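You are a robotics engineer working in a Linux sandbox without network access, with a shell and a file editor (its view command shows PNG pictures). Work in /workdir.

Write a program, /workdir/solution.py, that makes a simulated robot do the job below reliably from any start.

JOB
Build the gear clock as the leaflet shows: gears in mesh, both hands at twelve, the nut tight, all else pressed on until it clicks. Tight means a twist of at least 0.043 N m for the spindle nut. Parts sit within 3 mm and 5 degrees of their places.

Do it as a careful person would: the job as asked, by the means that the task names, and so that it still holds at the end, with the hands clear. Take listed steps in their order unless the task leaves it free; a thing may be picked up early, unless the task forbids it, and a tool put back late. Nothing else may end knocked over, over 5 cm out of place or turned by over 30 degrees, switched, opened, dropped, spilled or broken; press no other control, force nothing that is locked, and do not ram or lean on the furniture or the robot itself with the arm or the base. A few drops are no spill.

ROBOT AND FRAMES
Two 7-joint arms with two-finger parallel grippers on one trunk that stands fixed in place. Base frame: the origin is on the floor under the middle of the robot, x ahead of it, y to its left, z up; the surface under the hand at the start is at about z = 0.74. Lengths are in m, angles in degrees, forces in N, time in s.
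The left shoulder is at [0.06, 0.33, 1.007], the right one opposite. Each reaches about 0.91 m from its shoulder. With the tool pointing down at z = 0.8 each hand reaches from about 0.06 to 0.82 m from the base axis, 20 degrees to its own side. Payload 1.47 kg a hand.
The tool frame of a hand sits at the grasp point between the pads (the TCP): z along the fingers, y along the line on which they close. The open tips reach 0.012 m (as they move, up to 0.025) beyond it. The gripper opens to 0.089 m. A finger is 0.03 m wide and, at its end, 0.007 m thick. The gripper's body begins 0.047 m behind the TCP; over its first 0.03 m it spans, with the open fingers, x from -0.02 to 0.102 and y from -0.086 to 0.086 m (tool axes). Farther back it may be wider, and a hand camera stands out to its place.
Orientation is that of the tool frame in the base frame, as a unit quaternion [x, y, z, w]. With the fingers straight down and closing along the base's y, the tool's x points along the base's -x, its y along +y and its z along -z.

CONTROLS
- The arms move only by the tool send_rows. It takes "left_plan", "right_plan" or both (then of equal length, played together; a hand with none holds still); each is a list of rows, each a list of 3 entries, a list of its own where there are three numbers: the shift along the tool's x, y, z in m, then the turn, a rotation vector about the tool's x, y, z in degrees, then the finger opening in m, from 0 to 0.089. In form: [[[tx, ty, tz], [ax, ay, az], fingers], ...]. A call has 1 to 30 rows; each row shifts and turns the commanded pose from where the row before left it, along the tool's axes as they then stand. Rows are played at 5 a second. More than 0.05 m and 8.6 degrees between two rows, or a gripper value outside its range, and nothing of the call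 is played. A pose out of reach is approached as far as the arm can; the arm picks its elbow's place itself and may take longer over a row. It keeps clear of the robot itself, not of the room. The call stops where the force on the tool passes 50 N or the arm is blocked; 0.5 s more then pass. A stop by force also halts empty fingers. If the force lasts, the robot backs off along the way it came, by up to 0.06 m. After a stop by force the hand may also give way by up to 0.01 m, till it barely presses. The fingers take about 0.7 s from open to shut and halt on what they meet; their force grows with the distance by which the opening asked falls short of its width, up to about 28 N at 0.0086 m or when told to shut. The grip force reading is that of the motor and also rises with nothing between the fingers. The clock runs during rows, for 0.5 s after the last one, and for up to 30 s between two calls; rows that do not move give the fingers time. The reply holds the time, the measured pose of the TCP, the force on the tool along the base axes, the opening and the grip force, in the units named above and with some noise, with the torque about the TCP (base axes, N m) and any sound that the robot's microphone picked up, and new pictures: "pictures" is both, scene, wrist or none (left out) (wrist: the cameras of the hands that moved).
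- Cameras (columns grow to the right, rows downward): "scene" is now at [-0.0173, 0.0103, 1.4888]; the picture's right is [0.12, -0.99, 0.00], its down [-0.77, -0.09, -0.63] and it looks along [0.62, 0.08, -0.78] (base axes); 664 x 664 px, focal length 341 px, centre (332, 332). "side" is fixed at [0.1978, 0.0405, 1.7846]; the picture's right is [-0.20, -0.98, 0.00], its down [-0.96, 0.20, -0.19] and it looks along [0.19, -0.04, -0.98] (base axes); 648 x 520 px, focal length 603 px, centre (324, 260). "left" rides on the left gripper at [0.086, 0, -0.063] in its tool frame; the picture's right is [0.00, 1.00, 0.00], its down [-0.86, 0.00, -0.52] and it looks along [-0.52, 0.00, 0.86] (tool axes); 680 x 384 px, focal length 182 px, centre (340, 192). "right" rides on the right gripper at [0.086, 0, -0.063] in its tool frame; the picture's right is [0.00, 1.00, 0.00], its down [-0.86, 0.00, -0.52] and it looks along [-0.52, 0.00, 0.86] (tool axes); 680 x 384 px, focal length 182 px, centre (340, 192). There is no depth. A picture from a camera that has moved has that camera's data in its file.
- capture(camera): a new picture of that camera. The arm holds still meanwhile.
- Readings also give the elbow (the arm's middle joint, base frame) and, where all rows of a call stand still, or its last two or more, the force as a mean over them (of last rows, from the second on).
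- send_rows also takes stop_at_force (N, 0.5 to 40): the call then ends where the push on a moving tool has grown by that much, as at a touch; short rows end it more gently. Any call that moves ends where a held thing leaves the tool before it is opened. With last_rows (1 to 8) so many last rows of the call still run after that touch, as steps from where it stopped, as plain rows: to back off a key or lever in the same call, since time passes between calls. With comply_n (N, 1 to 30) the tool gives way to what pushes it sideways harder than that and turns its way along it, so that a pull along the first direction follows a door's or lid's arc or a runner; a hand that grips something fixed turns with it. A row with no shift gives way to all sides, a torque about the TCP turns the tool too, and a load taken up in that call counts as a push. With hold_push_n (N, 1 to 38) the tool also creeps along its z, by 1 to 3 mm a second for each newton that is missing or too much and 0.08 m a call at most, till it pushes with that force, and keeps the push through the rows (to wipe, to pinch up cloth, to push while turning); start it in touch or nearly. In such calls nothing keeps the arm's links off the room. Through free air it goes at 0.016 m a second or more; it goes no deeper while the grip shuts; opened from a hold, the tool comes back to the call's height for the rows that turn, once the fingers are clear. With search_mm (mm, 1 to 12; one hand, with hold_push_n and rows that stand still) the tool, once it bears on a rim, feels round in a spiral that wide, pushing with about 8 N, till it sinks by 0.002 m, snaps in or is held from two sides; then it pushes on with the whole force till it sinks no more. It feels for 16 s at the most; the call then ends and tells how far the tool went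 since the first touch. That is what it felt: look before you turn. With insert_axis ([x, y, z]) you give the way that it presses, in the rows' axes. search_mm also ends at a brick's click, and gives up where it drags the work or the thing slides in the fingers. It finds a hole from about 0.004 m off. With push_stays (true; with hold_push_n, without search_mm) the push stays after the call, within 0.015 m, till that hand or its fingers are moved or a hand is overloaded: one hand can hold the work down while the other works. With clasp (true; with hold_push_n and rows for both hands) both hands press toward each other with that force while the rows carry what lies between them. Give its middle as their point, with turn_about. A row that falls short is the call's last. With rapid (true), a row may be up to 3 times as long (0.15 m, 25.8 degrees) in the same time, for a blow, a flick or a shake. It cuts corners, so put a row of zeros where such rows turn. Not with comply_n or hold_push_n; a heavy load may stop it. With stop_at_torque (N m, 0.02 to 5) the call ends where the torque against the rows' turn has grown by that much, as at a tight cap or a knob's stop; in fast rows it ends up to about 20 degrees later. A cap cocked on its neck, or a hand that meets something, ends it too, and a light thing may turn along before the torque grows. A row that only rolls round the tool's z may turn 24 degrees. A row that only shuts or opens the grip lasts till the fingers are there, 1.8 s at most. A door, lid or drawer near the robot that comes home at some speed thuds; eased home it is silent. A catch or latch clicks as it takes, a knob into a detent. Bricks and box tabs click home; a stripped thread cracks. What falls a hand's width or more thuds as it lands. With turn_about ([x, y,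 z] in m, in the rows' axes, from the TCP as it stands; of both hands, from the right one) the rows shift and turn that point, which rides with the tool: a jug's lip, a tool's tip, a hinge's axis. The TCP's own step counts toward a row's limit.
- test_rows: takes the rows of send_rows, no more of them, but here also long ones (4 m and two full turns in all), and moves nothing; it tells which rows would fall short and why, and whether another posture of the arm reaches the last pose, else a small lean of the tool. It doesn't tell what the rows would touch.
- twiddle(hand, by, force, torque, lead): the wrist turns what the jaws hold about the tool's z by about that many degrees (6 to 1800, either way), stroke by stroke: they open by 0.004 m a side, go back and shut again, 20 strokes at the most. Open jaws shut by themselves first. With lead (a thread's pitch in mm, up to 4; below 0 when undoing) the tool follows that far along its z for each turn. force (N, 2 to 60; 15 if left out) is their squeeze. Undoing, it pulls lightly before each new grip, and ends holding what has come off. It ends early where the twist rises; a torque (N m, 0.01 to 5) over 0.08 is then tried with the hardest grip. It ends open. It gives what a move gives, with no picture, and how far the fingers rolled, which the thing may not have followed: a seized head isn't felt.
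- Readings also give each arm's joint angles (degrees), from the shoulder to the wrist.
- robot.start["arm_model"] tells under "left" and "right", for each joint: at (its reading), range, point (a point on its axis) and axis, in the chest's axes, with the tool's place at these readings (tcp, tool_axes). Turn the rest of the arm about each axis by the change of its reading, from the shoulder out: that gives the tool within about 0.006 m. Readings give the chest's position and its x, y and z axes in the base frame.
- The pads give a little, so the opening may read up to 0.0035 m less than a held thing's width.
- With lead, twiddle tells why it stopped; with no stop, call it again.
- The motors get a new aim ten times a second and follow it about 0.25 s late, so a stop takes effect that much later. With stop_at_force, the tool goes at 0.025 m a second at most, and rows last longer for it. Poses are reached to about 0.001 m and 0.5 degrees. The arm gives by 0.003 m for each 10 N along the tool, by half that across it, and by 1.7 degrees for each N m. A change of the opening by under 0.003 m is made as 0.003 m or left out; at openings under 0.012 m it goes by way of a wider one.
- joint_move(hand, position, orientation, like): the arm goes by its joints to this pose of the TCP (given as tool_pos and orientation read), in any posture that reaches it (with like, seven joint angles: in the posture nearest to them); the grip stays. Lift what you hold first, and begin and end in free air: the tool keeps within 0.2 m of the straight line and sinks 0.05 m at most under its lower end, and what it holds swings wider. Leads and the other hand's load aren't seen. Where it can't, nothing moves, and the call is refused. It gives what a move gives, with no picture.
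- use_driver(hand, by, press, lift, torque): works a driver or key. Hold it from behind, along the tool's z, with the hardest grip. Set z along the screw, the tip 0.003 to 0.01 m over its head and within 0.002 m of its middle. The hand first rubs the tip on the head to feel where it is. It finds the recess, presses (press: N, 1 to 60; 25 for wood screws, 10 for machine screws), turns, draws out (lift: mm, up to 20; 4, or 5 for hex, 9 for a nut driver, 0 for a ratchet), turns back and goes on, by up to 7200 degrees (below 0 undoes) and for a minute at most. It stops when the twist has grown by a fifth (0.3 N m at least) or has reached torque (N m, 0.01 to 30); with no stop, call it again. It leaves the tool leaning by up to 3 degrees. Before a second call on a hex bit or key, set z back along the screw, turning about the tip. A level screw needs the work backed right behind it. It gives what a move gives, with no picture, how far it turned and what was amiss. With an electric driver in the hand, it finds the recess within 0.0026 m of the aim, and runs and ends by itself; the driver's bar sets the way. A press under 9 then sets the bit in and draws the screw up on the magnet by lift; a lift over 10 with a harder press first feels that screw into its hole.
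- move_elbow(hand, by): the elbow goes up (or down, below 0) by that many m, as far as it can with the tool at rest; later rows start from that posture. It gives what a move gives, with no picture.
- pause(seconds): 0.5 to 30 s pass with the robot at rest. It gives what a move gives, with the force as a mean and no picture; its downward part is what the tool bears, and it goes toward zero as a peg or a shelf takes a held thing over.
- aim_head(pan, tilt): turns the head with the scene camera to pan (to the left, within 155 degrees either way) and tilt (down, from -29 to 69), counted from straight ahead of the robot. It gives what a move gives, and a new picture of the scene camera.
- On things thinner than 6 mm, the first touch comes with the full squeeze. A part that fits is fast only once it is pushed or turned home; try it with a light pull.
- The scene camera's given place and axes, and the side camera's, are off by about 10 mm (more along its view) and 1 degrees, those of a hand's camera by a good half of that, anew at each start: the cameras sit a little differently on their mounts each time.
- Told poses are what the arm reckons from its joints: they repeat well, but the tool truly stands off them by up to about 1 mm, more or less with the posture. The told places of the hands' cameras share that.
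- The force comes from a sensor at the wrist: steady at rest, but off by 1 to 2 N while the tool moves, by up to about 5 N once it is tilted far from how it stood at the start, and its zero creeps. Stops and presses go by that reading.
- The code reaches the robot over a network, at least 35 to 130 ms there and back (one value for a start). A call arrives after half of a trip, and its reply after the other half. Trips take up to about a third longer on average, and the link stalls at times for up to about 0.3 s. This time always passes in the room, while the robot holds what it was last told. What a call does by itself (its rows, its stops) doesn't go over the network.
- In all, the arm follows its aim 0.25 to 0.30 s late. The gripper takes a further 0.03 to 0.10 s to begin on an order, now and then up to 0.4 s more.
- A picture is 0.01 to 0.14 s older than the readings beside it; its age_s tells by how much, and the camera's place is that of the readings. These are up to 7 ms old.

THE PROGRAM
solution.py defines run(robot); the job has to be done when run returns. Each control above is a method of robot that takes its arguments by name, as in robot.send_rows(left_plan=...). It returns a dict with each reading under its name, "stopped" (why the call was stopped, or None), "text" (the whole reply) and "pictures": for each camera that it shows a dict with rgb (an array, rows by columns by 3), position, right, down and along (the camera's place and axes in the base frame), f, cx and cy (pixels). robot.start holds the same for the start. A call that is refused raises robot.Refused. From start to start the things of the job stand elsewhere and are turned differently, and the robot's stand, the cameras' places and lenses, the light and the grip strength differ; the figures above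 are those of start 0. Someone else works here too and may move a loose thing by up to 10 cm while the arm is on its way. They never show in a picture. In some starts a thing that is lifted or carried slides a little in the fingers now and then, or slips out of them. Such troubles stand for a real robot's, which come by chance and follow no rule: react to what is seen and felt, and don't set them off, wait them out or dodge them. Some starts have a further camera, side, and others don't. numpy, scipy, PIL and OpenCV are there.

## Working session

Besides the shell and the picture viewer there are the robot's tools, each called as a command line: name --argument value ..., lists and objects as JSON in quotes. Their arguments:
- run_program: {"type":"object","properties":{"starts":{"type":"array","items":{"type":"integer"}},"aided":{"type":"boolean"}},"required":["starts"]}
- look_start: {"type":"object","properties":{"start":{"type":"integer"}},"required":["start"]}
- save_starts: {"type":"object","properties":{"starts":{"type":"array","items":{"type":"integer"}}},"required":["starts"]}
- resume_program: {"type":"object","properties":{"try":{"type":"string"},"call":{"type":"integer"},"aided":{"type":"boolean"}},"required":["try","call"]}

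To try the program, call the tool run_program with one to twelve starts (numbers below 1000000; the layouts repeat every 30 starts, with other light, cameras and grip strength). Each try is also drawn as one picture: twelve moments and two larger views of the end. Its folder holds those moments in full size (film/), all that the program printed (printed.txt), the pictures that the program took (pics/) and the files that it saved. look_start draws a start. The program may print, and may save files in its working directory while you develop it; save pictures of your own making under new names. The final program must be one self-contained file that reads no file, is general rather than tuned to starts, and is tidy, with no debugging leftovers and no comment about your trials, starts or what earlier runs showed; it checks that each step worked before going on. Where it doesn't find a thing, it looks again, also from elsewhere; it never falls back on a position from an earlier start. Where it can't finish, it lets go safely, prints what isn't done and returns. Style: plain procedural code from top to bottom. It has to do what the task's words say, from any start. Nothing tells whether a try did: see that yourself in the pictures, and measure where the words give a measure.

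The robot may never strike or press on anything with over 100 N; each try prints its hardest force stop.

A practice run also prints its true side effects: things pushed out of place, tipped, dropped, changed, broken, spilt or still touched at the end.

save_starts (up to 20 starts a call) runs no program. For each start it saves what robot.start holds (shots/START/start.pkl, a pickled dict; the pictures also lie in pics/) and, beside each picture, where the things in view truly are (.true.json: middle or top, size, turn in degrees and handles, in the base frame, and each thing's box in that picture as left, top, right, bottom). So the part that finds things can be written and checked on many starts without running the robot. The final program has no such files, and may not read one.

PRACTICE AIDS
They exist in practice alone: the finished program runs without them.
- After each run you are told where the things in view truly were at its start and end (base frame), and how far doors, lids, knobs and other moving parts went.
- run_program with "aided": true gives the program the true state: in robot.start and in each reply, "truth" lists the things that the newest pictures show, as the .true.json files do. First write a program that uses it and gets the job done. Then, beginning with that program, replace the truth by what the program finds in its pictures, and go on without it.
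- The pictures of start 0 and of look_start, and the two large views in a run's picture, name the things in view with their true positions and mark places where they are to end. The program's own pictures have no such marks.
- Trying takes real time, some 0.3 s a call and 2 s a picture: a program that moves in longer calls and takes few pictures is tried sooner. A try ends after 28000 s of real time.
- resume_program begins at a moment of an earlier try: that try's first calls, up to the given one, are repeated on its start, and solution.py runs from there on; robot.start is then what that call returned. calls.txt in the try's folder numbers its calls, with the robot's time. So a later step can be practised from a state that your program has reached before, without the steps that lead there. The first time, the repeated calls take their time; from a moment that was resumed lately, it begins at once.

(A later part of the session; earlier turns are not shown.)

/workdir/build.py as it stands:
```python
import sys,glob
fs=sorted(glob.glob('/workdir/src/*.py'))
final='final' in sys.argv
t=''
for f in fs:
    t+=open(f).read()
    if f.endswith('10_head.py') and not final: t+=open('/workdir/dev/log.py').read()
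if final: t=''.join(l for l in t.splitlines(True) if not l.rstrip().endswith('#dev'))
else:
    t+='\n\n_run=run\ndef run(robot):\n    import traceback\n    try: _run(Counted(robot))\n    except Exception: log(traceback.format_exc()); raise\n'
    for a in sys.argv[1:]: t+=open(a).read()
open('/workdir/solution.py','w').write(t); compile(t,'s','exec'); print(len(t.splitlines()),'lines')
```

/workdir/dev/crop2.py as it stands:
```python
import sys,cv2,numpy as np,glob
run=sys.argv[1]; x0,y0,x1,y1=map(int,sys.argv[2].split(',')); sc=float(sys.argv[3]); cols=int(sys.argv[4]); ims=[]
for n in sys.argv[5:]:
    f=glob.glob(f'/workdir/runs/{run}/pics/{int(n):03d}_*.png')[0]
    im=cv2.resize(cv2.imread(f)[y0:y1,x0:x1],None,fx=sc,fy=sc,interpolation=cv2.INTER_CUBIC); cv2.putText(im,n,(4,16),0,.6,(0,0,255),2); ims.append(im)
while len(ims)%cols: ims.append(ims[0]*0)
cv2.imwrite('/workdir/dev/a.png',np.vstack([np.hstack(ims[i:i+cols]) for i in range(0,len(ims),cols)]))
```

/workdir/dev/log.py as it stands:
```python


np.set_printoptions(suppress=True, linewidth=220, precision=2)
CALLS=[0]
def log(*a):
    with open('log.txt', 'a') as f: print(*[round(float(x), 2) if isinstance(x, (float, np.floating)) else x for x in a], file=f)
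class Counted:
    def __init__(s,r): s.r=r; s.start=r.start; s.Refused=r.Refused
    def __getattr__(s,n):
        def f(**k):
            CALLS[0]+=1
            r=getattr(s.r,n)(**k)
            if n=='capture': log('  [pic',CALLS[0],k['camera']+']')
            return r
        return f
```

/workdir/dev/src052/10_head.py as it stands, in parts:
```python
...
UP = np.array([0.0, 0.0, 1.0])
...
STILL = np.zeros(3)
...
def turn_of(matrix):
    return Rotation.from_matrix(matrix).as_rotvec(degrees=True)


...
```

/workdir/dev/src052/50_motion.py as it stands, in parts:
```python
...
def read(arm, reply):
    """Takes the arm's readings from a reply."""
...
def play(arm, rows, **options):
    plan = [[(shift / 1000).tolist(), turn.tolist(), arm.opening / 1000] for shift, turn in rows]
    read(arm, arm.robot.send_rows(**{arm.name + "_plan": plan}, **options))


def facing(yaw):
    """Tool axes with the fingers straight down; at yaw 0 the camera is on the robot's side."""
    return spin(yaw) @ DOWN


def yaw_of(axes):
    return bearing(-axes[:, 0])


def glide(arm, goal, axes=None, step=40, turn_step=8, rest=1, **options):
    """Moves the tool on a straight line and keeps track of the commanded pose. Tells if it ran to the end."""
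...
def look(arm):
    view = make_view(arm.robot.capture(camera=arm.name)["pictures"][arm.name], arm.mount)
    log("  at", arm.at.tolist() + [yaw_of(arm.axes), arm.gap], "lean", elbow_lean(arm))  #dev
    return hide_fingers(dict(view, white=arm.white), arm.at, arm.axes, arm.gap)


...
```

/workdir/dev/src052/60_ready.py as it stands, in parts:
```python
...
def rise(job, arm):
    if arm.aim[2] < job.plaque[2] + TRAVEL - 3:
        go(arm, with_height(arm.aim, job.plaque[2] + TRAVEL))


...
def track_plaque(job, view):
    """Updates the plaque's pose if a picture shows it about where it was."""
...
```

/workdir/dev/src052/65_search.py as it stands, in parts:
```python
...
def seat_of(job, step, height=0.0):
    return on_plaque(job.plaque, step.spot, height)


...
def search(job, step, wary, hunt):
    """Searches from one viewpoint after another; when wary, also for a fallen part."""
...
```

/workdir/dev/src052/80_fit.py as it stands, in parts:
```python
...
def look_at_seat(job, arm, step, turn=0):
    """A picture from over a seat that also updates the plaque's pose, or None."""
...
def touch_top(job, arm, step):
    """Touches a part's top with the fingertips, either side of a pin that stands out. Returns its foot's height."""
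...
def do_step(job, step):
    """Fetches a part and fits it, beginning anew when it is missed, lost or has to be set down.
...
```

View /workdir/dev/a.png

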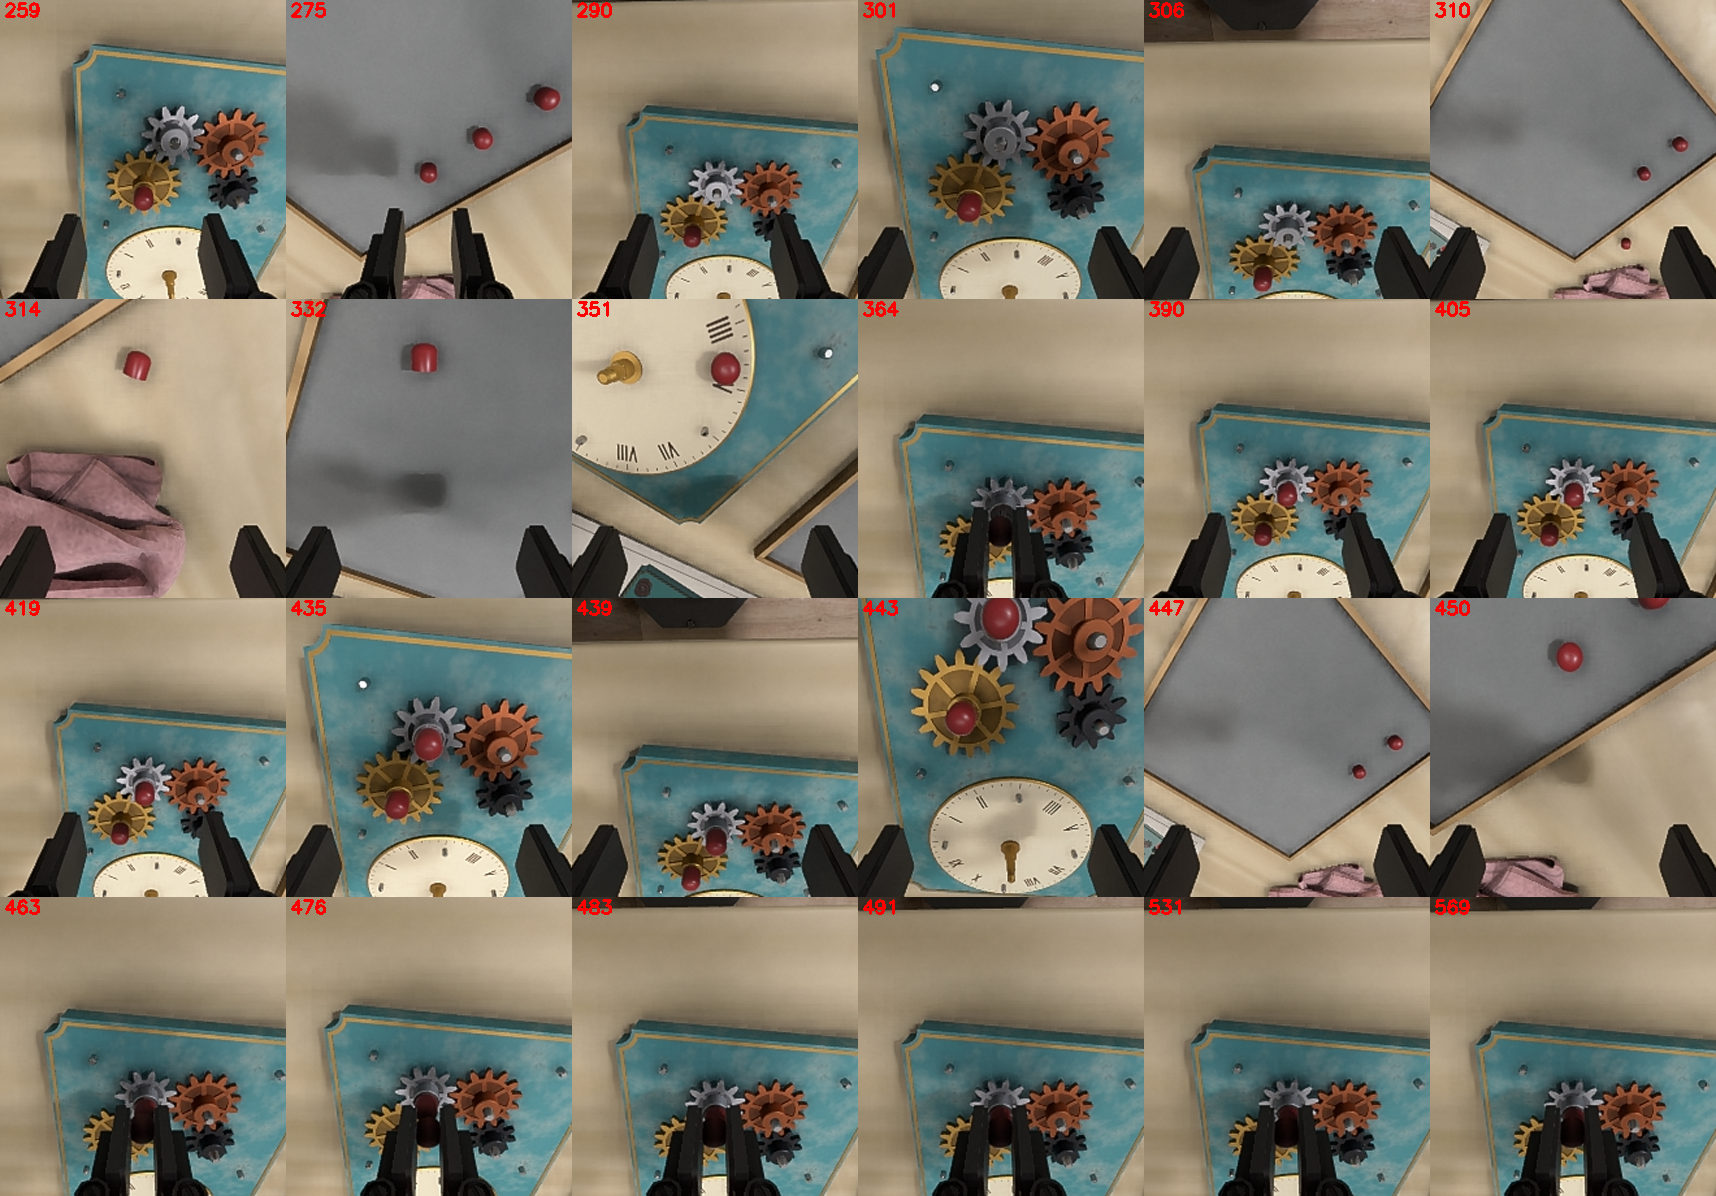

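```bash
cd /workdir && cat > dev/x_six.py <<'E'
def body(job):
    for s in job.steps[:6]:
        log("=====", s.name, "call", CALLS[0]); s.done=do_step(job,s)
        if not s.done: log("STEP failed"); break
_f=fasten
def fasten(job,arm,step):
    r=_f(job,arm,step)
    if not r and step.name=='cap' and CALLS[0]>350: raise job.robot.Refused('test end')
    return r
build=body
E
python3 build.py dev/x_six.py
```

```text
1836 lines
```

run_program --starts '[90]'

```text
start 90: the program ran to its end; ended at 473 s after 323 calls; force stops 0; side effects: none; picture: runs/053_start90/film.png
truly, at the start (base frame, m): clock plaque middle [0.419, 0.086, 0.764], turned 174.0 degrees; brass gear middle [0.368, 0.277, 0.752], turned 22.0 degrees; silver gear middle [0.366, 0.357, 0.752], turned -13.0 degrees; copper gear middle [0.448, 0.359, 0.752], turned 8.0 degrees; black gear middle [0.45, 0.277, 0.752], turned -20.0 degrees; red axle cap middle [0.35, 0.427, 0.752], turned -90.0 degrees; red axle cap middle [0.396, 0.427, 0.752], turned -90.0 degrees; red axle cap middle [0.442, 0.427, 0.752], turned -90.0 degrees; red axle cap middle [0.488, 0.427, 0.752], turned -90.0 degrees; hour pearl middle [0.366, -0.136, 0.753], turned -97.0 degrees; hour pearl middle [0.36, -0.188, 0.753], turned -97.0 degrees; hour pearl middle [0.354, -0.239, 0.753], turned -97.0 degrees; hour pearl middle [0.348, -0.291, 0.753], turned -97.0 degrees; cream rose stud middle [0.413, -0.196, 0.756], turned -97.0 degrees; pink rose stud middle [0.4, -0.311, 0.756], turned -97.0 degrees; brown rose stud middle [0.42, -0.138, 0.756], turned -97.0 degrees
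truly, at the end (base frame, m): clock plaque middle [0.419, 0.086, 0.764], turned 174.0 degrees; brass gear middle [0.373, 0.053, 0.767], turned -20.0 degrees; silver gear middle [0.337, 0.07, 0.767], turned -61.0 degrees; copper gear middle [0.344, 0.108, 0.766], turned -29.0 degrees; black gear middle [0.379, 0.117, 0.766], turned -57.0 degrees; red axle cap middle [0.35, 0.427, 0.752], turned -90.0 degrees; red axle cap middle [0.396, 0.427, 0.752], turned -90.0 degrees; red axle cap middle [0.373, 0.052, 0.78], turned -130.0 degrees; red axle cap middle [0.336, 0.071, 0.779], turned -136.0 degrees; hour pearl middle [0.366, -0.136, 0.753], turned -97.0 degrees; hour pearl middle [0.36, -0.188, 0.753], turned -97.0 degrees; hour pearl middle [0.354, -0.239, 0.753], turned -97.0 degrees; hour pearl middle [0.348, -0.291, 0.753], turned -97.0 degrees; cream rose stud middle [0.413, -0.196, 0.756], turned -97.0 degrees; pink rose stud middle [0.4, -0.311, 0.756], turned -97.0 degrees; brown rose stud middle [0.42, -0.138, 0.756], turned -97.0 degrees
Not done: cap, cap, pearl, pearl, pearl, pearl, hour hand, minute hand, nut, cream rose, pink rose, brown rose, teal rose
```

```bash
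cd /workdir && python3 - <<'E'
import glob,os
pics=sorted({int(os.path.basename(f).split('_')[0]) for f in glob.glob('runs/052_start90/pics/*.png')})[1:]
L=[l.split() for l in open('runs/052_start90/calls.txt')]
caps=[l for l in L if l[-1] in('capture','aim_head')]
print(len(pics),len(caps))
for p,c in zip(pics,caps):
    if 270<p<470: print(p,c[0],c[1],end=' | ')
print()
print([ (l[0],l[1]) for l in L[335:415]])
E
cat runs/052_start90/pics/390_left.json; grep RESULT runs/053_start90/log.txt;  awk '/^=====/{n++} n==6' runs/053_start90/log.txt | cut -c1-140
```

```text
110 110
273 236 354.3 | 275 238 355.9 | 290 251 379.2 | 301 262 393.3 | 306 266 397.2 | 310 270 401.8 | 314 274 407.4 | 332 290 443.6 | 351 308 482.3 | 364 320 503.1 | 390 345 534.7 | 405 359 551.6 | 419 373 568.7 | 435 388 587.4 | 439 392 591.3 | 443 396 595.8 | 447 400 600.7 | 450 403 604.6 | 463 415 629.5 | 
[('336', '524.3'), ('337', '525.4'), ('338', '526.4'), ('339', '527.4'), ('340', '528.5'), ('341', '530.9'), ('342', '532.1'), ('343', '533.1'), ('344', '534.6'), ('345', '534.7'), ('346', '536.1'), ('347', '537.8'), ('348', '540.4'), ('349', '541.5'), ('350', '542.5'), ('351', '543.5'), ('352', '544.5'), ('353', '545.6'), ('354', '546.6'), ('355', '547.6'), ('356', '548.9'), ('357', '550.5'), ('358', '551.5'), ('359', '551.6'), ('360', '553.2'), ('361', '554.9'), ('362', '557.6'), ('363', '558.6'), ('364', '559.6'), ('365', '560.7'), ('366', '561.7'), ('367', '562.7'), ('368', '563.8'), ('369', '564.8'), ('370', '566.0'), ('371', '567.6'), ('372', '568.6'), ('373', '568.7'), ('374', '570.3'), ('375', '571.9'), ('376', '574.5'), ('377', '575.6'), ('378', '576.6'), ('379', '577.6'), ('380', '578.7'), ('381', '579.7'), ('382', '580.7'), ('383', '581.8'), ('384', '583.0'), ('385', '584.6'), ('386', '585.9'),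 ('387', '587.3'), ('388', '587.4'), ('389', '588.5'), ('390', '589.8'), ('391', '591.2'), ('392', '591.3'), ('393', '592.6'), ('394', '594.2'), ('395', '595.6'), ('396', '595.8'), ('397', '597.4'), ('398', '599.0'), ('399', '600.6'), ('400', '600.7'), ('401', '603.1'), ('402', '604.5'), ('403', '604.6'), ('404', '607.0'), ('405', '608.3'), ('406', '610.9'), ('407', '615.4'), ('408', '616.4'), ('409', '617.9'), ('410', '619.5'), ('411', '621.1'), ('412', '626.2'), ('413', '628.5'), ('414', '629.4'), ('415', '629.5')]
{"position": [0.2487, 0.0698, 0.8969], "right": [0.0048, 1.0, 0.0012], "down": [0.855, -0.0047, 0.5188], "along": [0.5188, -0.0014, -0.855], "f": 181.9, "cx": 340.0, "cy": 192.0, "age_s": 0.053}RESULT right [419.1699279450246, 85.89626832298714, 757.8999987171208, 174.03700530313043, 3.39346967156254, -3.9332482062627503, -9.361176392365794, 0.04330745094802184, -0.19699757982573574, -0.08775538593431051, 0.0834965705871582, -0.1570124626159668, 5.217103481292725]
RESULT left [418.62087808641274, 85.31387359200332, 758.1000072764397, 174.08533633867242, 1.102152855415474, -2.8467788857456897, -6.032576650955015, -0.07759922491981398, -0.3268939183715399, 0.2437034185472631, 0.05384349822998047, -0.12532424926757812, 5.375787258148193]
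===== cap call 257
  survey (0, 270) left 
  [pic 261 left]
  at [417.0, 342.0, 899.0, np.float64(41.94307663695005), 88.7] lean 6.0
   spotted [487.38 426.24 745.86   0.  ] 0.77 0
   spotted [395.31 426.   745.86   0.  ] 0.72 0
   spotted [349.34 425.88 745.86   0.  ] 0.73 0
  [pic 263 left]
  at [487.9, 426.4, 833.5, np.float64(52.46388319742391), 24.8] lean -5.78
   spotted [487.09 425.81 745.86   0.  ] 0.65 0
   spotted [395.48 425.55 745.86   0.  ] 0.64 0
  choice 1.33 left 44.64 0 24.9 crowding [3.79]
  felt -0.76 yaw 44.64 shift 0
  grip 12.8 [ -0.17   0.6  -28.1  -44.56] [487.38 426.18 745.1 ]
  lift pull 0.6
  [pic 274 left]
  at [335.2, 68.9, 810.8, np.float64(-0.3437733019918863), 12.8] lean -1.51
  plaque [417.97  85.45 758.37 174.13] 9 0 150 50.25
  held [ -0.38   0.2  -28.1  -44.56] change [-0.2 -0.4 -0.  -0. ] score 0.38
  sunk 1.97 foot 18.33 xy err [-0.13  0.63]
  pull -0.1
  sunk 4.37 foot 15.93 xy err [-0.23  0.63]
  [pic 290 left]
  at [335.4, 70.1, 833.3000000000001, np.float64(-0.34377227069157507), 60.0] lean -8.04
  plaque [418.19  85.22 758.67 174.09] 90 3 117 95.2
  touch: foot 15.79 gap 0.0 False
   !! snap None
  pressed [-1.6  1.9 15.2] foot 14.49 True
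   !! pop None
  [pic 304 left]
  at [335.2, 69.6, 834.0, np.float64(-0.3442319995984234), 60.0] lean -7.86
  plaque [418.15  85.23 758.5  174.08] 89 3 116 93.46
  touch: foot 16.06 gap 0.0 False
   !! snap None
  pressed [-1.5  2.2 15.1] foot 14.56 True
```

```bash
cd /workdir && python3 - <<'E'
import glob,re,collections
tot=collections.Counter(); pops=collections.Counter(); ex=[]
for f in sorted(glob.glob('runs/0[345]*_start*/log.txt')):
    if int(f[5:8])<37: continue
    L=open(f).read().splitlines(); name=None
    for i,l in enumerate(L):
        if l.startswith('====='): name=' '.join(l.split()[1:-2])
        if l.startswith('  pressed'):
            k=name.split()[-1]; tot[k]+=1
            if i+1<len(L) and 'pop' in L[i+1]: pops[k]+=1; ex.append((f[5:-8],name,l.strip(),[x for x in L[i-4:i] if 'touch' in x][-1:]))
            elif l.endswith('False'): ex.append((f[5:-8],name,'NOCLICK '+l.strip(),[x for x in L[i-4:i] if 'touch' in x][-1:]))
print(tot,pops)
for e in ex[:60]: print(*e)
E
```

```text
Traceback (most recent call last):
  File "<stdin>", line 9, in <module>
AttributeError: 'NoneType' object has no attribute 'split'
```

```bash
cd /workdir && cat > dev/pops.py <<'E'
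import glob,re,collections,sys
tot=collections.Counter(); pops=collections.Counter(); ex=[]
for f in sorted(glob.glob('/workdir/runs/0[3-9]*_start*/log.txt')):
    r=f.split('/')[-2]
    if int(r[:3])<int(sys.argv[1]): continue
    L=open(f).read().splitlines(); name='?'
    for i,l in enumerate(L):
        if l.startswith('====='): name=' '.join(l.split()[1:-2])
        if l.startswith('  pressed'):
            k=name.split()[-1]; tot[k]+=1
            if i+1<len(L) and 'pop' in L[i+1]: pops[k]+=1; ex.append((r,name,l.strip(),[x for x in L[i-4:i] if 'touch' in x][-1:]))
            elif l.endswith('False'): ex.append((r,name,'NOCLICK '+l.strip(),[x for x in L[i-4:i] if 'touch' in x][-1:]))
print(tot,pops)
for e in ex[:50]: print(*e)
E
python3 dev/pops.py 37
```

```text
Counter({'pearl': 250, 'rose': 226, 'cap': 217, 'hand': 153, '?': 1}) Counter({'cap': 1})
039_start22 hour hand NOCLICK pressed [-1.9 -1.5 39.7] foot 13.62 False ['  touch: foot 13.94 gap 11.2 False']
039_start4 hour hand NOCLICK pressed [-1.7 -1.9 39.3] foot 13.65 False ['  touch: foot 13.93 gap 10.5 False']
045_start0 minute hand NOCLICK pressed [-2.7  1.3 39.3] foot 13.41 False ['  touch: foot 13.36 gap 9.5 False']
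045_start0 minute hand NOCLICK pressed [-3.3  1.9 40. ] foot 12.97 False ['  touch: foot 13.84 gap 8.8 False']
045_start0 minute hand NOCLICK pressed [-2.2  1.  38.6] foot 14.3 False ['  touch: foot 13.54 gap 10.1 False']
045_start13 hour hand NOCLICK pressed [-0.5 -1.3 38.1] foot 4.6 False ['  touch: foot 4.6 gap 10.4 False']
045_start13 hour hand NOCLICK pressed [-2.6 -2.5 38.3] foot 4.46 False ['  touch: foot 4.35 gap 10.4 False']
045_start13 hour hand NOCLICK pressed [-2.2 -1.9 40.6] foot 4.69 False ['  touch: foot 4.78 gap 11.2 False']
045_start13 minute hand NOCLICK pressed [-0.4 -0.5 38.1] foot 8.43 False ['  touch: foot 13.0 gap 8.8 False']
045_start13 minute hand NOCLICK pressed [-0.1 -0.1 38.5] foot 5.33 False ['  touch: foot 12.95 gap 9.9 False']
045_start13 minute hand NOCLICK pressed [-0.7 -0.6 40. ] foot 5.46 False ['  touch: foot 12.97 gap 9.9 False']
045_start13 minute hand NOCLICK pressed [-1.5 -1.5 39.4] foot 14.6 False ['  touch: foot 14.11 gap 9.9 False']
045_start13 minute hand NOCLICK pressed [-1.8 -1.9 38.6] foot 14.39 False ['  touch: foot 14.2 gap 9.9 False']
045_start13 minute hand NOCLICK pressed [-1.6 -1.  40.2] foot 14.53 False ['  touch: foot 14.08 gap 9.7 False']
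045_start3 minute hand NOCLICK pressed [-1.7 -2.1 39.5] foot 12.84 False ['  touch: foot 13.38 gap 9.0 False']
045_start3 minute hand NOCLICK pressed [-2.7 -2.8 39.4] foot 13.67 False ['  touch: foot 13.36 gap 9.4 False']
045_start3 minute hand NOCLICK pressed [-1.2 -1.9 39.8] foot 13.17 False ['  touch: foot 13.66 gap 9.0 False']
053_start90 cap pressed [-1.6  1.9 15.2] foot 14.49 True ['  touch: foot 15.79 gap 0.0 False']
```

```bash
cd /workdir && awk '/^=====/{n++} n>=1 && n<=5' runs/053_start90/log.txt | grep "=====\|seen\|touch\|sunk\|pressed\|!!\|TURN" | cut -c1-120; cat > dev/b_pop.py <<'E'
def body(job):
    step=job.steps[5]; arm=job.arm=job.arms[0]
    def show(t): log(t,arm.at-seat_of(job,step),'tilt',turn_of(facing(yaw_of(arm.axes)).T@arm.axes),'F',arm.force,arm.gap,arm.clicked)
    track_plaque(job,look(arm))
    for mode in (0,1,2):
        if mode: look_at_seat(job,arm,step)
        touch_top(job,arm,step); play(arm,[(STILL,STILL)]*2); show('start'); start,zero=arm.aim,arm.force
        for _ in range(8):
            load=arm.force-zero
            if arm.clicked or load[2]>30: break
            glide(arm,arm.aim+np.r_[0.3*load[:2],-1.5]); show('  down')
        if mode==0: glide(arm,start,step=5); show('  back')
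        else:
            for _ in range(8): glide(arm,arm.aim+1.0*UP); show('  up')
        log('clicked',arm.clicked)
        if arm.clicked: rise(job,arm); show('risen')
    rise(job,arm)
E
python3 dev/res.py 053_start90 290 dev/b_pop.py
```

```text
===== brass gear call 48
  sunk 6.14 foot 14.16 xy err [0.08 0.38]
  seen 0.55 [-0.23 -0.01  1.7 ] lacks 0.0
  touch: foot 0.63 gap 10.9 False
===== silver gear call 74
  sunk 0.02 foot 20.28 xy err [ 0.83 -0.18]
  sunk 0.02 foot 20.28 xy err [-0.44  0.15]
  sunk 0.62 foot 19.68 xy err [0.37 0.27]
  sunk 0.82 foot 19.48 xy err [-0.1   0.62]
  sunk -0.08 foot 20.38 xy err [-0.45 -0.96]
  sunk 1.32 foot 18.98 xy err [0.11 0.7 ]
  sunk 0.12 foot 20.18 xy err [ 0.11 -0.31]
  sunk 16.61 foot 3.69 xy err [0.76 0.35]
  seen 0.44 [ 0.87 -0.1   4.7 ] lacks 12.28
  touch: foot 2.32 gap 10.0 False
===== copper gear call 136
  sunk 19.59 foot 0.71 xy err [0.18 0.17]
  seen 0.55 [ 0.52 -0.12  0.2 ] lacks 0.08
  touch: foot 0.82 gap 10.9 False
===== black gear call 166
  sunk -0.28 foot 20.58 xy err [-0.08 -1.  ]
  sunk 1.02 foot 19.28 xy err [-0.52  0.96]
  sunk -0.38 foot 20.68 xy err [ 0.42 -0.13]
  sunk 19.32 foot 0.98 xy err [-0.51  0.86]
  seen 0.49 [ 0.8  -0.38  0.2 ] lacks 5.58
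  touch: foot 0.97 gap 10.0 False
===== cap call 215
  sunk 1.11 foot 19.19 xy err [0.35 0.34]
  sunk 1.61 foot 18.69 xy err [-0.05  0.34]
  sunk 1.71 foot 18.59 xy err [0.55 0.54]
  sunk 4.61 foot 15.69 xy err [0.05 0.44]
   !! snap None
  touch: foot 15.8 gap 0.0 True
1857 lines
step 5 left [418.19, 85.22, 758.67, 174.09]
```

resume_program --try "052_start90" --call 345

```text
start 90: the program ran to its end; ended at 604 s after 61 calls; force stops 0; side effects: none; picture: runs/054_start90/film.png
truly, at the start (base frame, m): clock plaque middle [0.419, 0.086, 0.764], turned 174.0 degrees; brass gear middle [0.368, 0.277, 0.752], turned 22.0 degrees; silver gear middle [0.366, 0.357, 0.752], turned -13.0 degrees; copper gear middle [0.448, 0.359, 0.752], turned 8.0 degrees; black gear middle [0.45, 0.277, 0.752], turned -20.0 degrees; red axle cap middle [0.35, 0.427, 0.752], turned -90.0 degrees; red axle cap middle [0.396, 0.427, 0.752], turned -90.0 degrees; red axle cap middle [0.442, 0.427, 0.752], turned -90.0 degrees; red axle cap middle [0.488, 0.427, 0.752], turned -90.0 degrees; hour pearl middle [0.366, -0.136, 0.753], turned -97.0 degrees; hour pearl middle [0.36, -0.188, 0.753], turned -97.0 degrees; hour pearl middle [0.354, -0.239, 0.753], turned -97.0 degrees; hour pearl middle [0.348, -0.291, 0.753], turned -97.0 degrees; cream rose stud middle [0.413, -0.196, 0.756], turned -97.0 degrees; pink rose stud middle [0.4, -0.311, 0.756], turned -97.0 degrees; brown rose stud middle [0.42, -0.138, 0.756], turned -97.0 degrees
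truly, at the end (base frame, m): clock plaque middle [0.419, 0.086, 0.764], turned 174.0 degrees; brass gear middle [0.373, 0.053, 0.766], turned -21.0 degrees; silver gear middle [0.337, 0.07, 0.767], turned -63.0 degrees; copper gear middle [0.344, 0.108, 0.766], turned -53.0 degrees; black gear middle [0.379, 0.117, 0.766], turned -58.0 degrees; red axle cap middle [0.35, 0.427, 0.752], turned -90.0 degrees; red axle cap middle [0.396, 0.427, 0.752], turned -90.0 degrees; red axle cap middle [0.336, 0.071, 0.78], turned -175.0 degrees; red axle cap middle [0.373, 0.053, 0.779], turned -146.0 degrees; hour pearl middle [0.366, -0.136, 0.753], turned -97.0 degrees; hour pearl middle [0.36, -0.188, 0.753], turned -97.0 degrees; hour pearl middle [0.354, -0.239, 0.753], turned -97.0 degrees; hour pearl middle [0.348, -0.291, 0.753], turned -97.0 degrees; cream rose stud middle [0.413, -0.196, 0.756], turned -97.0 degrees; pink rose stud middle [0.4, -0.311, 0.756], turned -97.0 degrees; brown rose stud middle [0.42, -0.138, 0.756], turned -97.0 degrees
```

```bash
cd /workdir && grep -v RESULT runs/054_start90/log.txt | cut -c1-130 | sed 's/  */ /g'; cd dev; python3 crop2.py 052_start90 290,110,420,220 5 3 259 301 435 443 306 390
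```

```text
 [pic 291 left]
 at [335.8, 70.2, 833.6, np.float64(-0.3437733019918863), 59.7] lean -7.38
 plaque [418.18 85.28 758.58 174.05] 88 3 121 92.85
 touch: foot 15.98 gap 0.0 False
start [ 0.47 -0.21 52.42] tilt [ 0.46 -0.12 0. ] F [0. 0.4 0. ] 0.0 False
 down [ 0.57 -0.31 52.22] tilt [ 0.46 -0.12 0. ] F [-0.2 0.5 1.9] 0.0 False
 down [ 0.47 -0.61 51.92] tilt [ 0.46 -0.23 0. ] F [-0.1 1.9 6. ] 0.0 False
 down [ 0.57 -0.51 51.82] tilt [ 0.46 -0.23 0. ] F [-2.4 1.3 9. ] 0.0 False
 down [ 0.47 -0.51 51.72] tilt [ 0.46 -0.35 0. ] F [-1.7 1.9 10.7] 0.0 False
 down [ 0.07 -0.51 51.42] tilt [ 0.57 -0.35 0. ] F [-1.9 1.9 13.9] 0.0 False
 !! snap None
 down [-0.13 0.09 51.02] tilt [ 0.57 -0.35 0. ] F [-2.6 2.7 15.6] 0.0 True
 !! pop None
 back [-0.23 0.09 52.12] tilt [ 0.46 -0. 0. ] F [0.2 0.2 0.2] 0.0 False
clicked False
 [pic 305 left]
 at [335.3, 70.2, 833.8, np.float64(-0.2289529452497617), 60.0] lean -7.43
 plaque [418.2 85.18 758.8 174.04] 89 3 121 94.2
 touch: foot 15.86 gap 0.0 False
start [-0.05 -0.64 52.5 ] tilt [-0.23 0.12 0. ] F [0.2 0.6 0.4] 0.0 False
 down [-0.15 -0.64 52.2 ] tilt [-0.23 0.12 0. ] F [-1.4 1.6 4. ] 0.0 False
 down [-0.15 -0.54 52. ] tilt [-0.11 0.11 0. ] F [-1.9 0.4 6.3] 0.0 False
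 down [-0.35 -0.54 51.9 ] tilt [-0.11 0. 0. ] F [-1.1 1.3 8.1] 0.0 False
 down [-0.35 -0.64 51.8 ] tilt [-0.11 -0.11 -0. ] F [-1.6 1.6 10.5] 0.0 False
 down [-0.15 -0.84 51.5 ] tilt [-0.11 -0.23 -0. ] F [-1.5 3.1 14.4] 0.0 False
 down [-0.25 -0.74 51.3 ] tilt [-0. -0.34 -0. ] F [-2.1 2.5 16.2] 0.0 False
 !! snap None
 down [-0.55 -0.34 50.9 ] tilt [ 0.11 -0.34 0. ] F [-2.6 1.3 17.4] 0.0 True
 up [-0.45 -0.34 50.8 ] tilt [ 0.11 -0.34 0. ] F [-2.3 1.4 17.4] 0.0 True
 up [-0.45 -0.24 50.8 ] tilt [ 0.11 -0.34 0. ] F [-1. 0. 13.2] 0.0 True
 up [-0.35 -0.14 50.9 ] tilt [-0. -0.34 -0. ] F [-0.4 1.1 11.3] 0.0 True
 up [-0.35 -0.14 50.9 ] tilt [ 0.11 -0.34 0. ] F [ 0.2 1.3 10.4] 0.0 True
 up [-0.35 -0.04 51. ] tilt [ 0.11 -0.23 0. ] F [ 1. -0.4 6.5] 0.0 True
 up [-0.55 0.16 51.1 ] tilt [ 0.11 -0.23 0. ] F [ 1.6 -0.8 4.3] 0.0 True
 up [-0.65 0.16 50.9 ] tilt [ 0.11 -0.23 0. ] F [ 1.8 -0.9 3.9] 0.0 True
 up [-1.75 0.96 51.2 ] tilt [-0. -0.11 -0. ] F [ 1.4 -0.8 2.9] 0.0 True
clicked True
 !! pop None
risen [-3.65 1.56 75. ] tilt [-0.11 0.11 0. ] F [ 0.1 0.2 -0.1] 0.0 False
 [pic 327 left]
 at [336.1, 70.4, 833.9, np.float64(-0.22952474683345261), 60.400000000000006] lean -8.1
 plaque [418.32 85.37 758.69 174.07] 87 3 120 93.34
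 touch: foot 15.47 gap 0.0 False
start [-0.28 0.02 51.91] tilt [ 0.23 -0. 0. ] F [-0.3 0.6 0.7] 0.0 False
 down [-0.28 -0.08 51.81] tilt [ 0.23 -0. 0. ] F [-1.8 1.5 4.5] 0.0 False
 down [-0.28 -0.18 51.71] tilt [ 0.23 -0. 0. ] F [-2.2 2.2 7.1] 0.0 False
 down [-0.48 -0.08 51.61] tilt [ 0.34 -0.12 0. ] F [-1.6 1.7 8.1] 0.0 False
 down [-0.48 -0.18 51.51] tilt [ 0.34 -0.23 0. ] F [-2.8 2.8 12.9] 0.0 False
 down [-0.98 -0.18 51.51] tilt [ 0.46 -0.35 0. ] F [-1.9 2.4 13.7] 0.0 False
 down [-1.08 0.02 51.41] tilt [ 0.46 -0.35 0. ] F [-2.8 1.5 15.6] 0.0 False
 !! snap None
 down [-1.28 0.22 50.61] tilt [ 0.46 -0.46 0. ] F [-2.6 2.9 18.9] 0.0 True
 up [-1.18 0.22 50.61] tilt [ 0.57 -0.46 0. ] F [-2.4 1.5 15.5] 0.0 True
 up [-1.28 0.22 50.61] tilt [ 0.57 -0.46 0. ] F [ 0. 1.2 12.6] 0.0 True
 up [-1.28 0.32 50.71] tilt [ 0.57 -0.46 0. ] F [0.9 0. 9.9] 0.0 True
 up [-1.38 0.42 50.71] tilt [ 0.57 -0.46 0. ] F [ 1.9 -0.7 7.6] 0.0 True
 up [-1.38 0.52 50.81] tilt [ 0.57 -0.46 0. ] F [ 0.7 -1.6 5.8] 0.0 True
 up [-1.38 0.62 50.91] tilt [ 0.46 -0.23 0. ] F [ 1.6 -0.3 4.1] 0.0 True
 up [-1.58 0.72 50.91] tilt [ 0.46 -0.23 0. ] F [ 1.3 -0.6 2.6] 0.0 True
 up [-2.88 1.22 51.11] tilt [ 0.46 -0.23 0. ] F [0.9 0. 2.7] 0.0 True
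clicked True
 !! pop None
risen [-3.98 2.82 75.11] tilt [ 0.34 -0. 0. ] F [0.1 0.3 0. ] 0.0 False
```

View /workdir/dev/a.png

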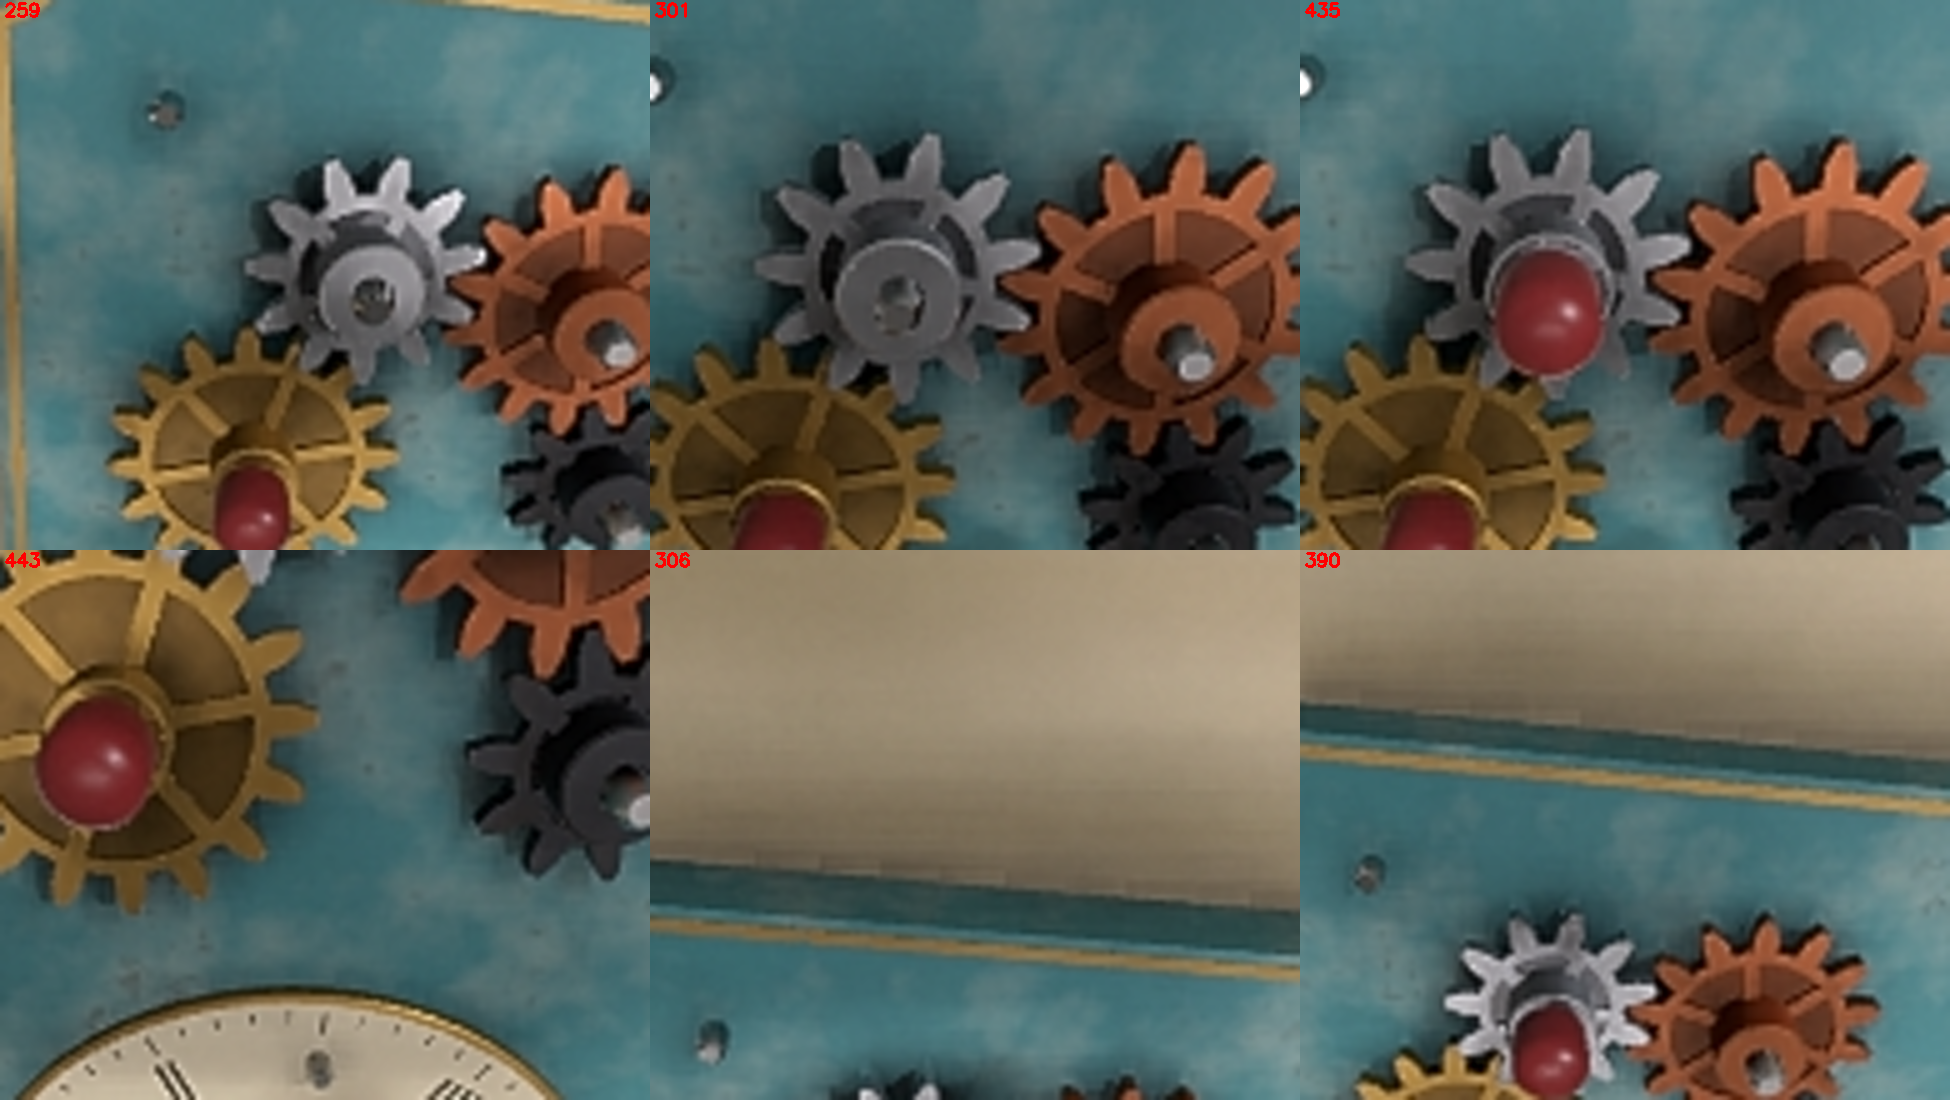

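```bash
cd /workdir && cat > dev/meshes.py <<'E'
import glob,re,collections,sys,numpy as np
R=[]
for f in sorted(glob.glob('/workdir/runs/0[3-9]*_start*/log.txt')):
    r=f.split('/')[-2]
    if int(r[:3])<int(sys.argv[1]): continue
    L=open(f).read().splitlines(); name='?'; seen=None; sunk=None
    for i,l in enumerate(L):
        if l.startswith('====='): name=' '.join(l.split()[1:-2]); seen=None
        if 'gear' not in name: continue
        if l.startswith('  sunk'): sunk=float(l.split()[3])
        if 'pushed on' in l: sunk=float(l.split()[-1])
        if l.startswith('  seen'): seen=(float(l.split()[1]),float(l.split()[-1]),float(re.search(r'\[(.*?)\]',l).group(1).split()[2]))
        if l.startswith('  touch: foot') and seen: R.append((r,name.split()[0],float(l.split()[2]),*seen,sunk,L[i+1].startswith('TURN') if i+1<len(L) else 0))
for k in ('brass','silver','copper','black'):
    a=np.array([x[2:7] for x in R if x[1]==k and not x[7]]); print(k,len(a),'foot pct',np.percentile(a[:,0],[0,5,50,95,99,100]).round(2),'|lacks|',np.percentile(abs(a[:,2]),[50,75,90,95,99,100]).round(1))
for x in R:
    if x[2]>1.45 or abs(x[4])>6.5 or x[7]: print(*x)
E
python3 dev/meshes.py 30
```

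```text
brass 92 foot pct [0.24 0.54 1.12 1.59 1.82 1.94] |lacks| [0. 0. 0. 0. 0. 0.]
silver 92 foot pct [0.18 0.67 1.19 1.68 1.86 2.32] |lacks| [ 1.4  2.5  5.6  7.7 10.  12.3]
copper 91 foot pct [0.35 0.71 1.22 1.8  1.89 1.92] |lacks| [0.4 0.7 1.9 3.7 6.2 6.2]
black 90 foot pct [0.37 0.66 1.23 1.62 1.78 1.89] |lacks| [1.1 2.7 5.2 6.6 7.3 7.9]
032_start12 black 1.48 0.43 0.1 0.2 1.33 False
032_start15 black 1.49 0.42 -1.42 1.7 1.25 False
032_start17 silver 1.49 0.45 -1.8 3.2 0.91 False
032_start17 copper 1.84 0.5 0.74 3.2 1.84 False
032_start17 black 1.64 0.42 0.25 1.7 1.12 False
032_start19 silver 1.5 0.39 1.13 3.2 1.31 False
032_start19 copper 1.53 0.47 0.64 1.7 1.09 False
032_start5 silver 1.14 0.44 -9.72 3.2 0.8 False
032_start5 black 3.13 0.35 12.1 4.7 3.47 True
032_start6 brass 1.81 0.47 0.0 1.7 1.51 False
032_start6 silver 1.68 0.44 0.89 1.7 1.68 False
032_start6 copper 1.92 0.39 3.27 3.2 1.45 False
032_start6 black 1.63 0.37 0.61 1.7 1.21 False
035_start20 silver 0.83 0.52 8.14 3.2 0.4 False
035_start20 black 3.06 0.38 -11.58 4.7 3.4 True
035_start22 copper 1.57 0.58 -0.31 1.7 1.4 False
035_start23 silver 1.69 0.5 1.27 3.2 1.52 False
035_start23 copper 1.66 0.54 0.4 1.7 1.93 False
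035_start26 copper 1.48 0.5 0.13 1.7 1.16 False
036_start22 silver 1.5 0.5 -0.69 1.7 0.94 False
036_start22 copper 1.53 0.57 0.14 1.7 1.83 False
036_start27 black 1.51 0.32 0.99 1.7 1.0 False
037_start40 brass 1.48 0.49 0.0 1.7 1.38 False
037_start40 silver 1.48 0.38 0.66 1.7 0.71 False
037_start40 copper 1.59 0.49 0.45 1.7 1.52 False
037_start40 black 1.64 0.44 1.76 1.7 1.47 False
037_start51 black 1.06 0.47 6.76 1.7 0.7 False
037_start53 copper 1.8 0.45 -0.7 1.7 1.87 False
037_start53 black 1.61 0.41 -2.62 1.7 1.0 False
037_start55 silver 1.56 0.45 -0.28 3.2 1.35 False
037_start55 copper 1.89 0.5 0.38 1.7 1.36 False
037_start55 black 1.51 0.34 0.4 1.7 1.4 False
037_start56 copper 1.57 0.49 -0.2 1.7 0.94 False
037_start57 brass 1.66 0.46 0.0 3.2 1.74 False
037_start57 copper 1.54 0.48 0.39 1.7 1.64 False
037_start57 black 1.46 0.37 -0.13 1.7 1.27 False
037_start58 black 1.2 0.43 7.19 1.7 1.21 False
038_start27 silver 3.36 0.4 -14.13 6.2 3.56 True
038_start27 silver 1.26 0.48 6.61 3.2 3.56 False
038_start29 copper 1.57 0.43 3.76 1.7 1.11 False
038_start29 black 1.48 0.45 1.11 1.7 1.06 False
038_start4 silver 1.54 0.53 7.29 1.7 1.7 False
038_start4 copper 1.58 0.45 0.39 1.7 1.42 False
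039_start27 black 1.24 0.37 6.75 1.7 1.17 False
039_start29 copper 1.58 0.43 0.14 3.2 1.09 False
039_start29 black 1.52 0.4 5.21 1.7 1.13 False
039_start4 copper 3.09 0.41 7.78 4.7 3.52 True
040_start62 brass 1.57 0.44 0.0 1.7 1.35 False
040_start62 silver 1.55 0.41 -1.48 3.2 1.4 False
040_start62 copper 1.61 0.45 -0.29 1.7 1.18 False
040_start63 silver 3.12 0.47 12.03 4.7 2.8 True
040_start66 silver 1.52 0.36 -1.69 3.2 1.44 False
040_start66 copper 1.52 0.43 -0.01 1.7 1.75 False
040_start67 silver 3.29 0.34 -12.42 4.7 3.37 True
040_start67 black 1.11 0.38 7.94 1.7 0.94 False
040_start68 silver 4.08 0.33 -12.57 6.2 3.88 True
040_start68 silver 1.48 0.38 -7.17 3.2 3.88 False
040_start68 copper 1.54 0.44 -0.49 1.7 1.82 False
040_start69 silver 3.27 0.51 9.04 4.7 2.65 True
046_start73 silver 1.5 0.32 2.1 3.2 1.14 False
046_start73 copper 1.49 0.53 0.28 1.7 1.28 False
046_start73 black 1.5 0.48 0.25 1.7 1.06 False
046_start74 silver 0.87 0.44 6.84 1.7 0.55 False
046_start75 silver 1.59 0.4 -0.51 3.2 0.81 False
046_start75 copper 1.69 0.46 -0.07 1.7 1.62 False
046_start75 black 1.6 0.43 -0.5 1.7 1.08 False
046_start76 silver 1.17 0.33 -9.57 3.2 1.23 False
046_start79 brass 1.61 0.52 0.0 1.7 1.49 False
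046_start79 silver 1.68 0.44 2.17 1.7 1.0 False
046_start79 copper 1.89 0.5 3.78 3.2 1.22 False
046_start79 black 1.59 0.46 4.72 1.7 1.71 False
046_start80 silver 1.47 0.55 -1.45 3.2 1.02 False
046_start83 brass 1.47 0.43 0.0 1.7 1.3 False
046_start83 copper 1.57 0.45 0.52 1.7 1.14 False
047_start24 brass 1.7 0.51 0.0 1.7 1.52 False
047_start27 copper 1.59 0.41 1.92 3.2 1.55 False
047_start8 black 0.75 0.45 6.77 1.7 1.04 False
048_start19 black 1.77 0.56 1.75 1.7 1.43 False
048_start5 brass 1.48 0.49 0.0 1.7 1.6 False
048_start5 black 1.49 0.42 4.01 0.2 0.38 False
049_start84 brass 1.53 0.5 0.0 1.7 1.48 False
049_start84 copper 1.48 0.48 -0.33 1.7 1.32 False
049_start84 black 1.53 0.47 -0.19 1.7 0.98 False
049_start85 silver 1.81 0.45 -1.56 3.2 0.83 False
049_start86 brass 1.94 0.51 0.0 3.2 2.11 False
049_start86 silver 1.81 0.42 4.51 1.7 1.32 False
049_start86 copper 1.79 0.48 0.73 1.7 1.62 False
049_start86 black 1.89 0.49 5.26 1.7 1.43 False
049_start88 silver 0.91 0.51 -9.4 1.7 0.37 False
053_start90 silver 2.32 0.44 12.28 4.7 3.69 False
```

```bash
cd /workdir && cat >> dev/meshes.py <<'E'
print('-----')
v=sorted(((2*x[2]+x[5])/3-1.2,x) for x in R)
for s,x in v[:4]+v[-30:]: print(round(s,2),*x)
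E
sed -i 's/0\[3-9\]\*_start/0[2-9]*_start/' dev/meshes.py; python3 dev/meshes.py 20 | sed -n '/-----/,$p'
```

```text
-----
-0.89 046_start78 black 0.37 0.51 3.91 0.2 0.74 False
-0.69 049_start88 black 0.66 0.42 2.06 0.2 1.51 False
-0.69 035_start21 black 0.67 0.47 1.67 0.2 0.93 0
-0.67 036_start20 black 0.69 0.41 -0.73 0.2 0.48 False
0.85 040_start68 silver 1.48 0.38 -7.17 3.2 3.88 False
0.86 032_start17 silver 1.49 0.45 -1.8 3.2 0.91 False
0.87 032_start19 silver 1.5 0.39 1.13 3.2 1.31 False
0.87 046_start73 silver 1.5 0.32 2.1 3.2 1.14 False
0.88 040_start66 silver 1.52 0.36 -1.69 3.2 1.44 False
0.9 040_start62 silver 1.55 0.41 -1.48 3.2 1.4 False
0.91 037_start55 silver 1.56 0.45 -0.28 3.2 1.35 False
0.92 039_start29 copper 1.58 0.43 0.14 3.2 1.09 False
0.93 046_start75 silver 1.59 0.4 -0.51 3.2 0.81 False
0.93 047_start27 copper 1.59 0.41 1.92 3.2 1.55 False
0.95 021_start8 silver 1.63 0.39 -0.65 3.2 1.32 False
0.96 024_start13 copper 1.64 0.46 0.85 3.2 1.57 False
0.97 037_start57 brass 1.66 0.46 0.0 3.2 1.74 False
0.99 035_start23 silver 1.69 0.5 1.27 3.2 1.52 False
1.07 049_start85 silver 1.81 0.45 -1.56 3.2 0.83 False
1.09 032_start17 copper 1.84 0.5 0.74 3.2 1.84 False
1.13 046_start79 copper 1.89 0.5 3.78 3.2 1.22 False
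1.15 032_start6 copper 1.92 0.39 3.27 3.2 1.45 False
1.16 049_start86 brass 1.94 0.51 0.0 3.2 2.11 False
1.91 053_start90 silver 2.32 0.44 12.28 4.7 3.69 False
2.07 021_start0 silver 2.55 0.49 11.84 4.7 2.65 False
2.14 028_start18 copper 2.66 0.52 7.37 4.7 3.49 True
2.41 035_start20 black 3.06 0.38 -11.58 4.7 3.4 True
2.43 039_start4 copper 3.09 0.41 7.78 4.7 3.52 True
2.45 040_start63 silver 3.12 0.47 12.03 4.7 2.8 True
2.45 032_start5 black 3.13 0.35 12.1 4.7 3.47 True
2.55 040_start69 silver 3.27 0.51 9.04 4.7 2.65 True
2.56 040_start67 silver 3.29 0.34 -12.42 4.7 3.37 True
3.11 038_start27 silver 3.36 0.4 -14.13 6.2 3.56 True
3.59 040_start68 silver 4.08 0.33 -12.57 6.2 3.88 True
```

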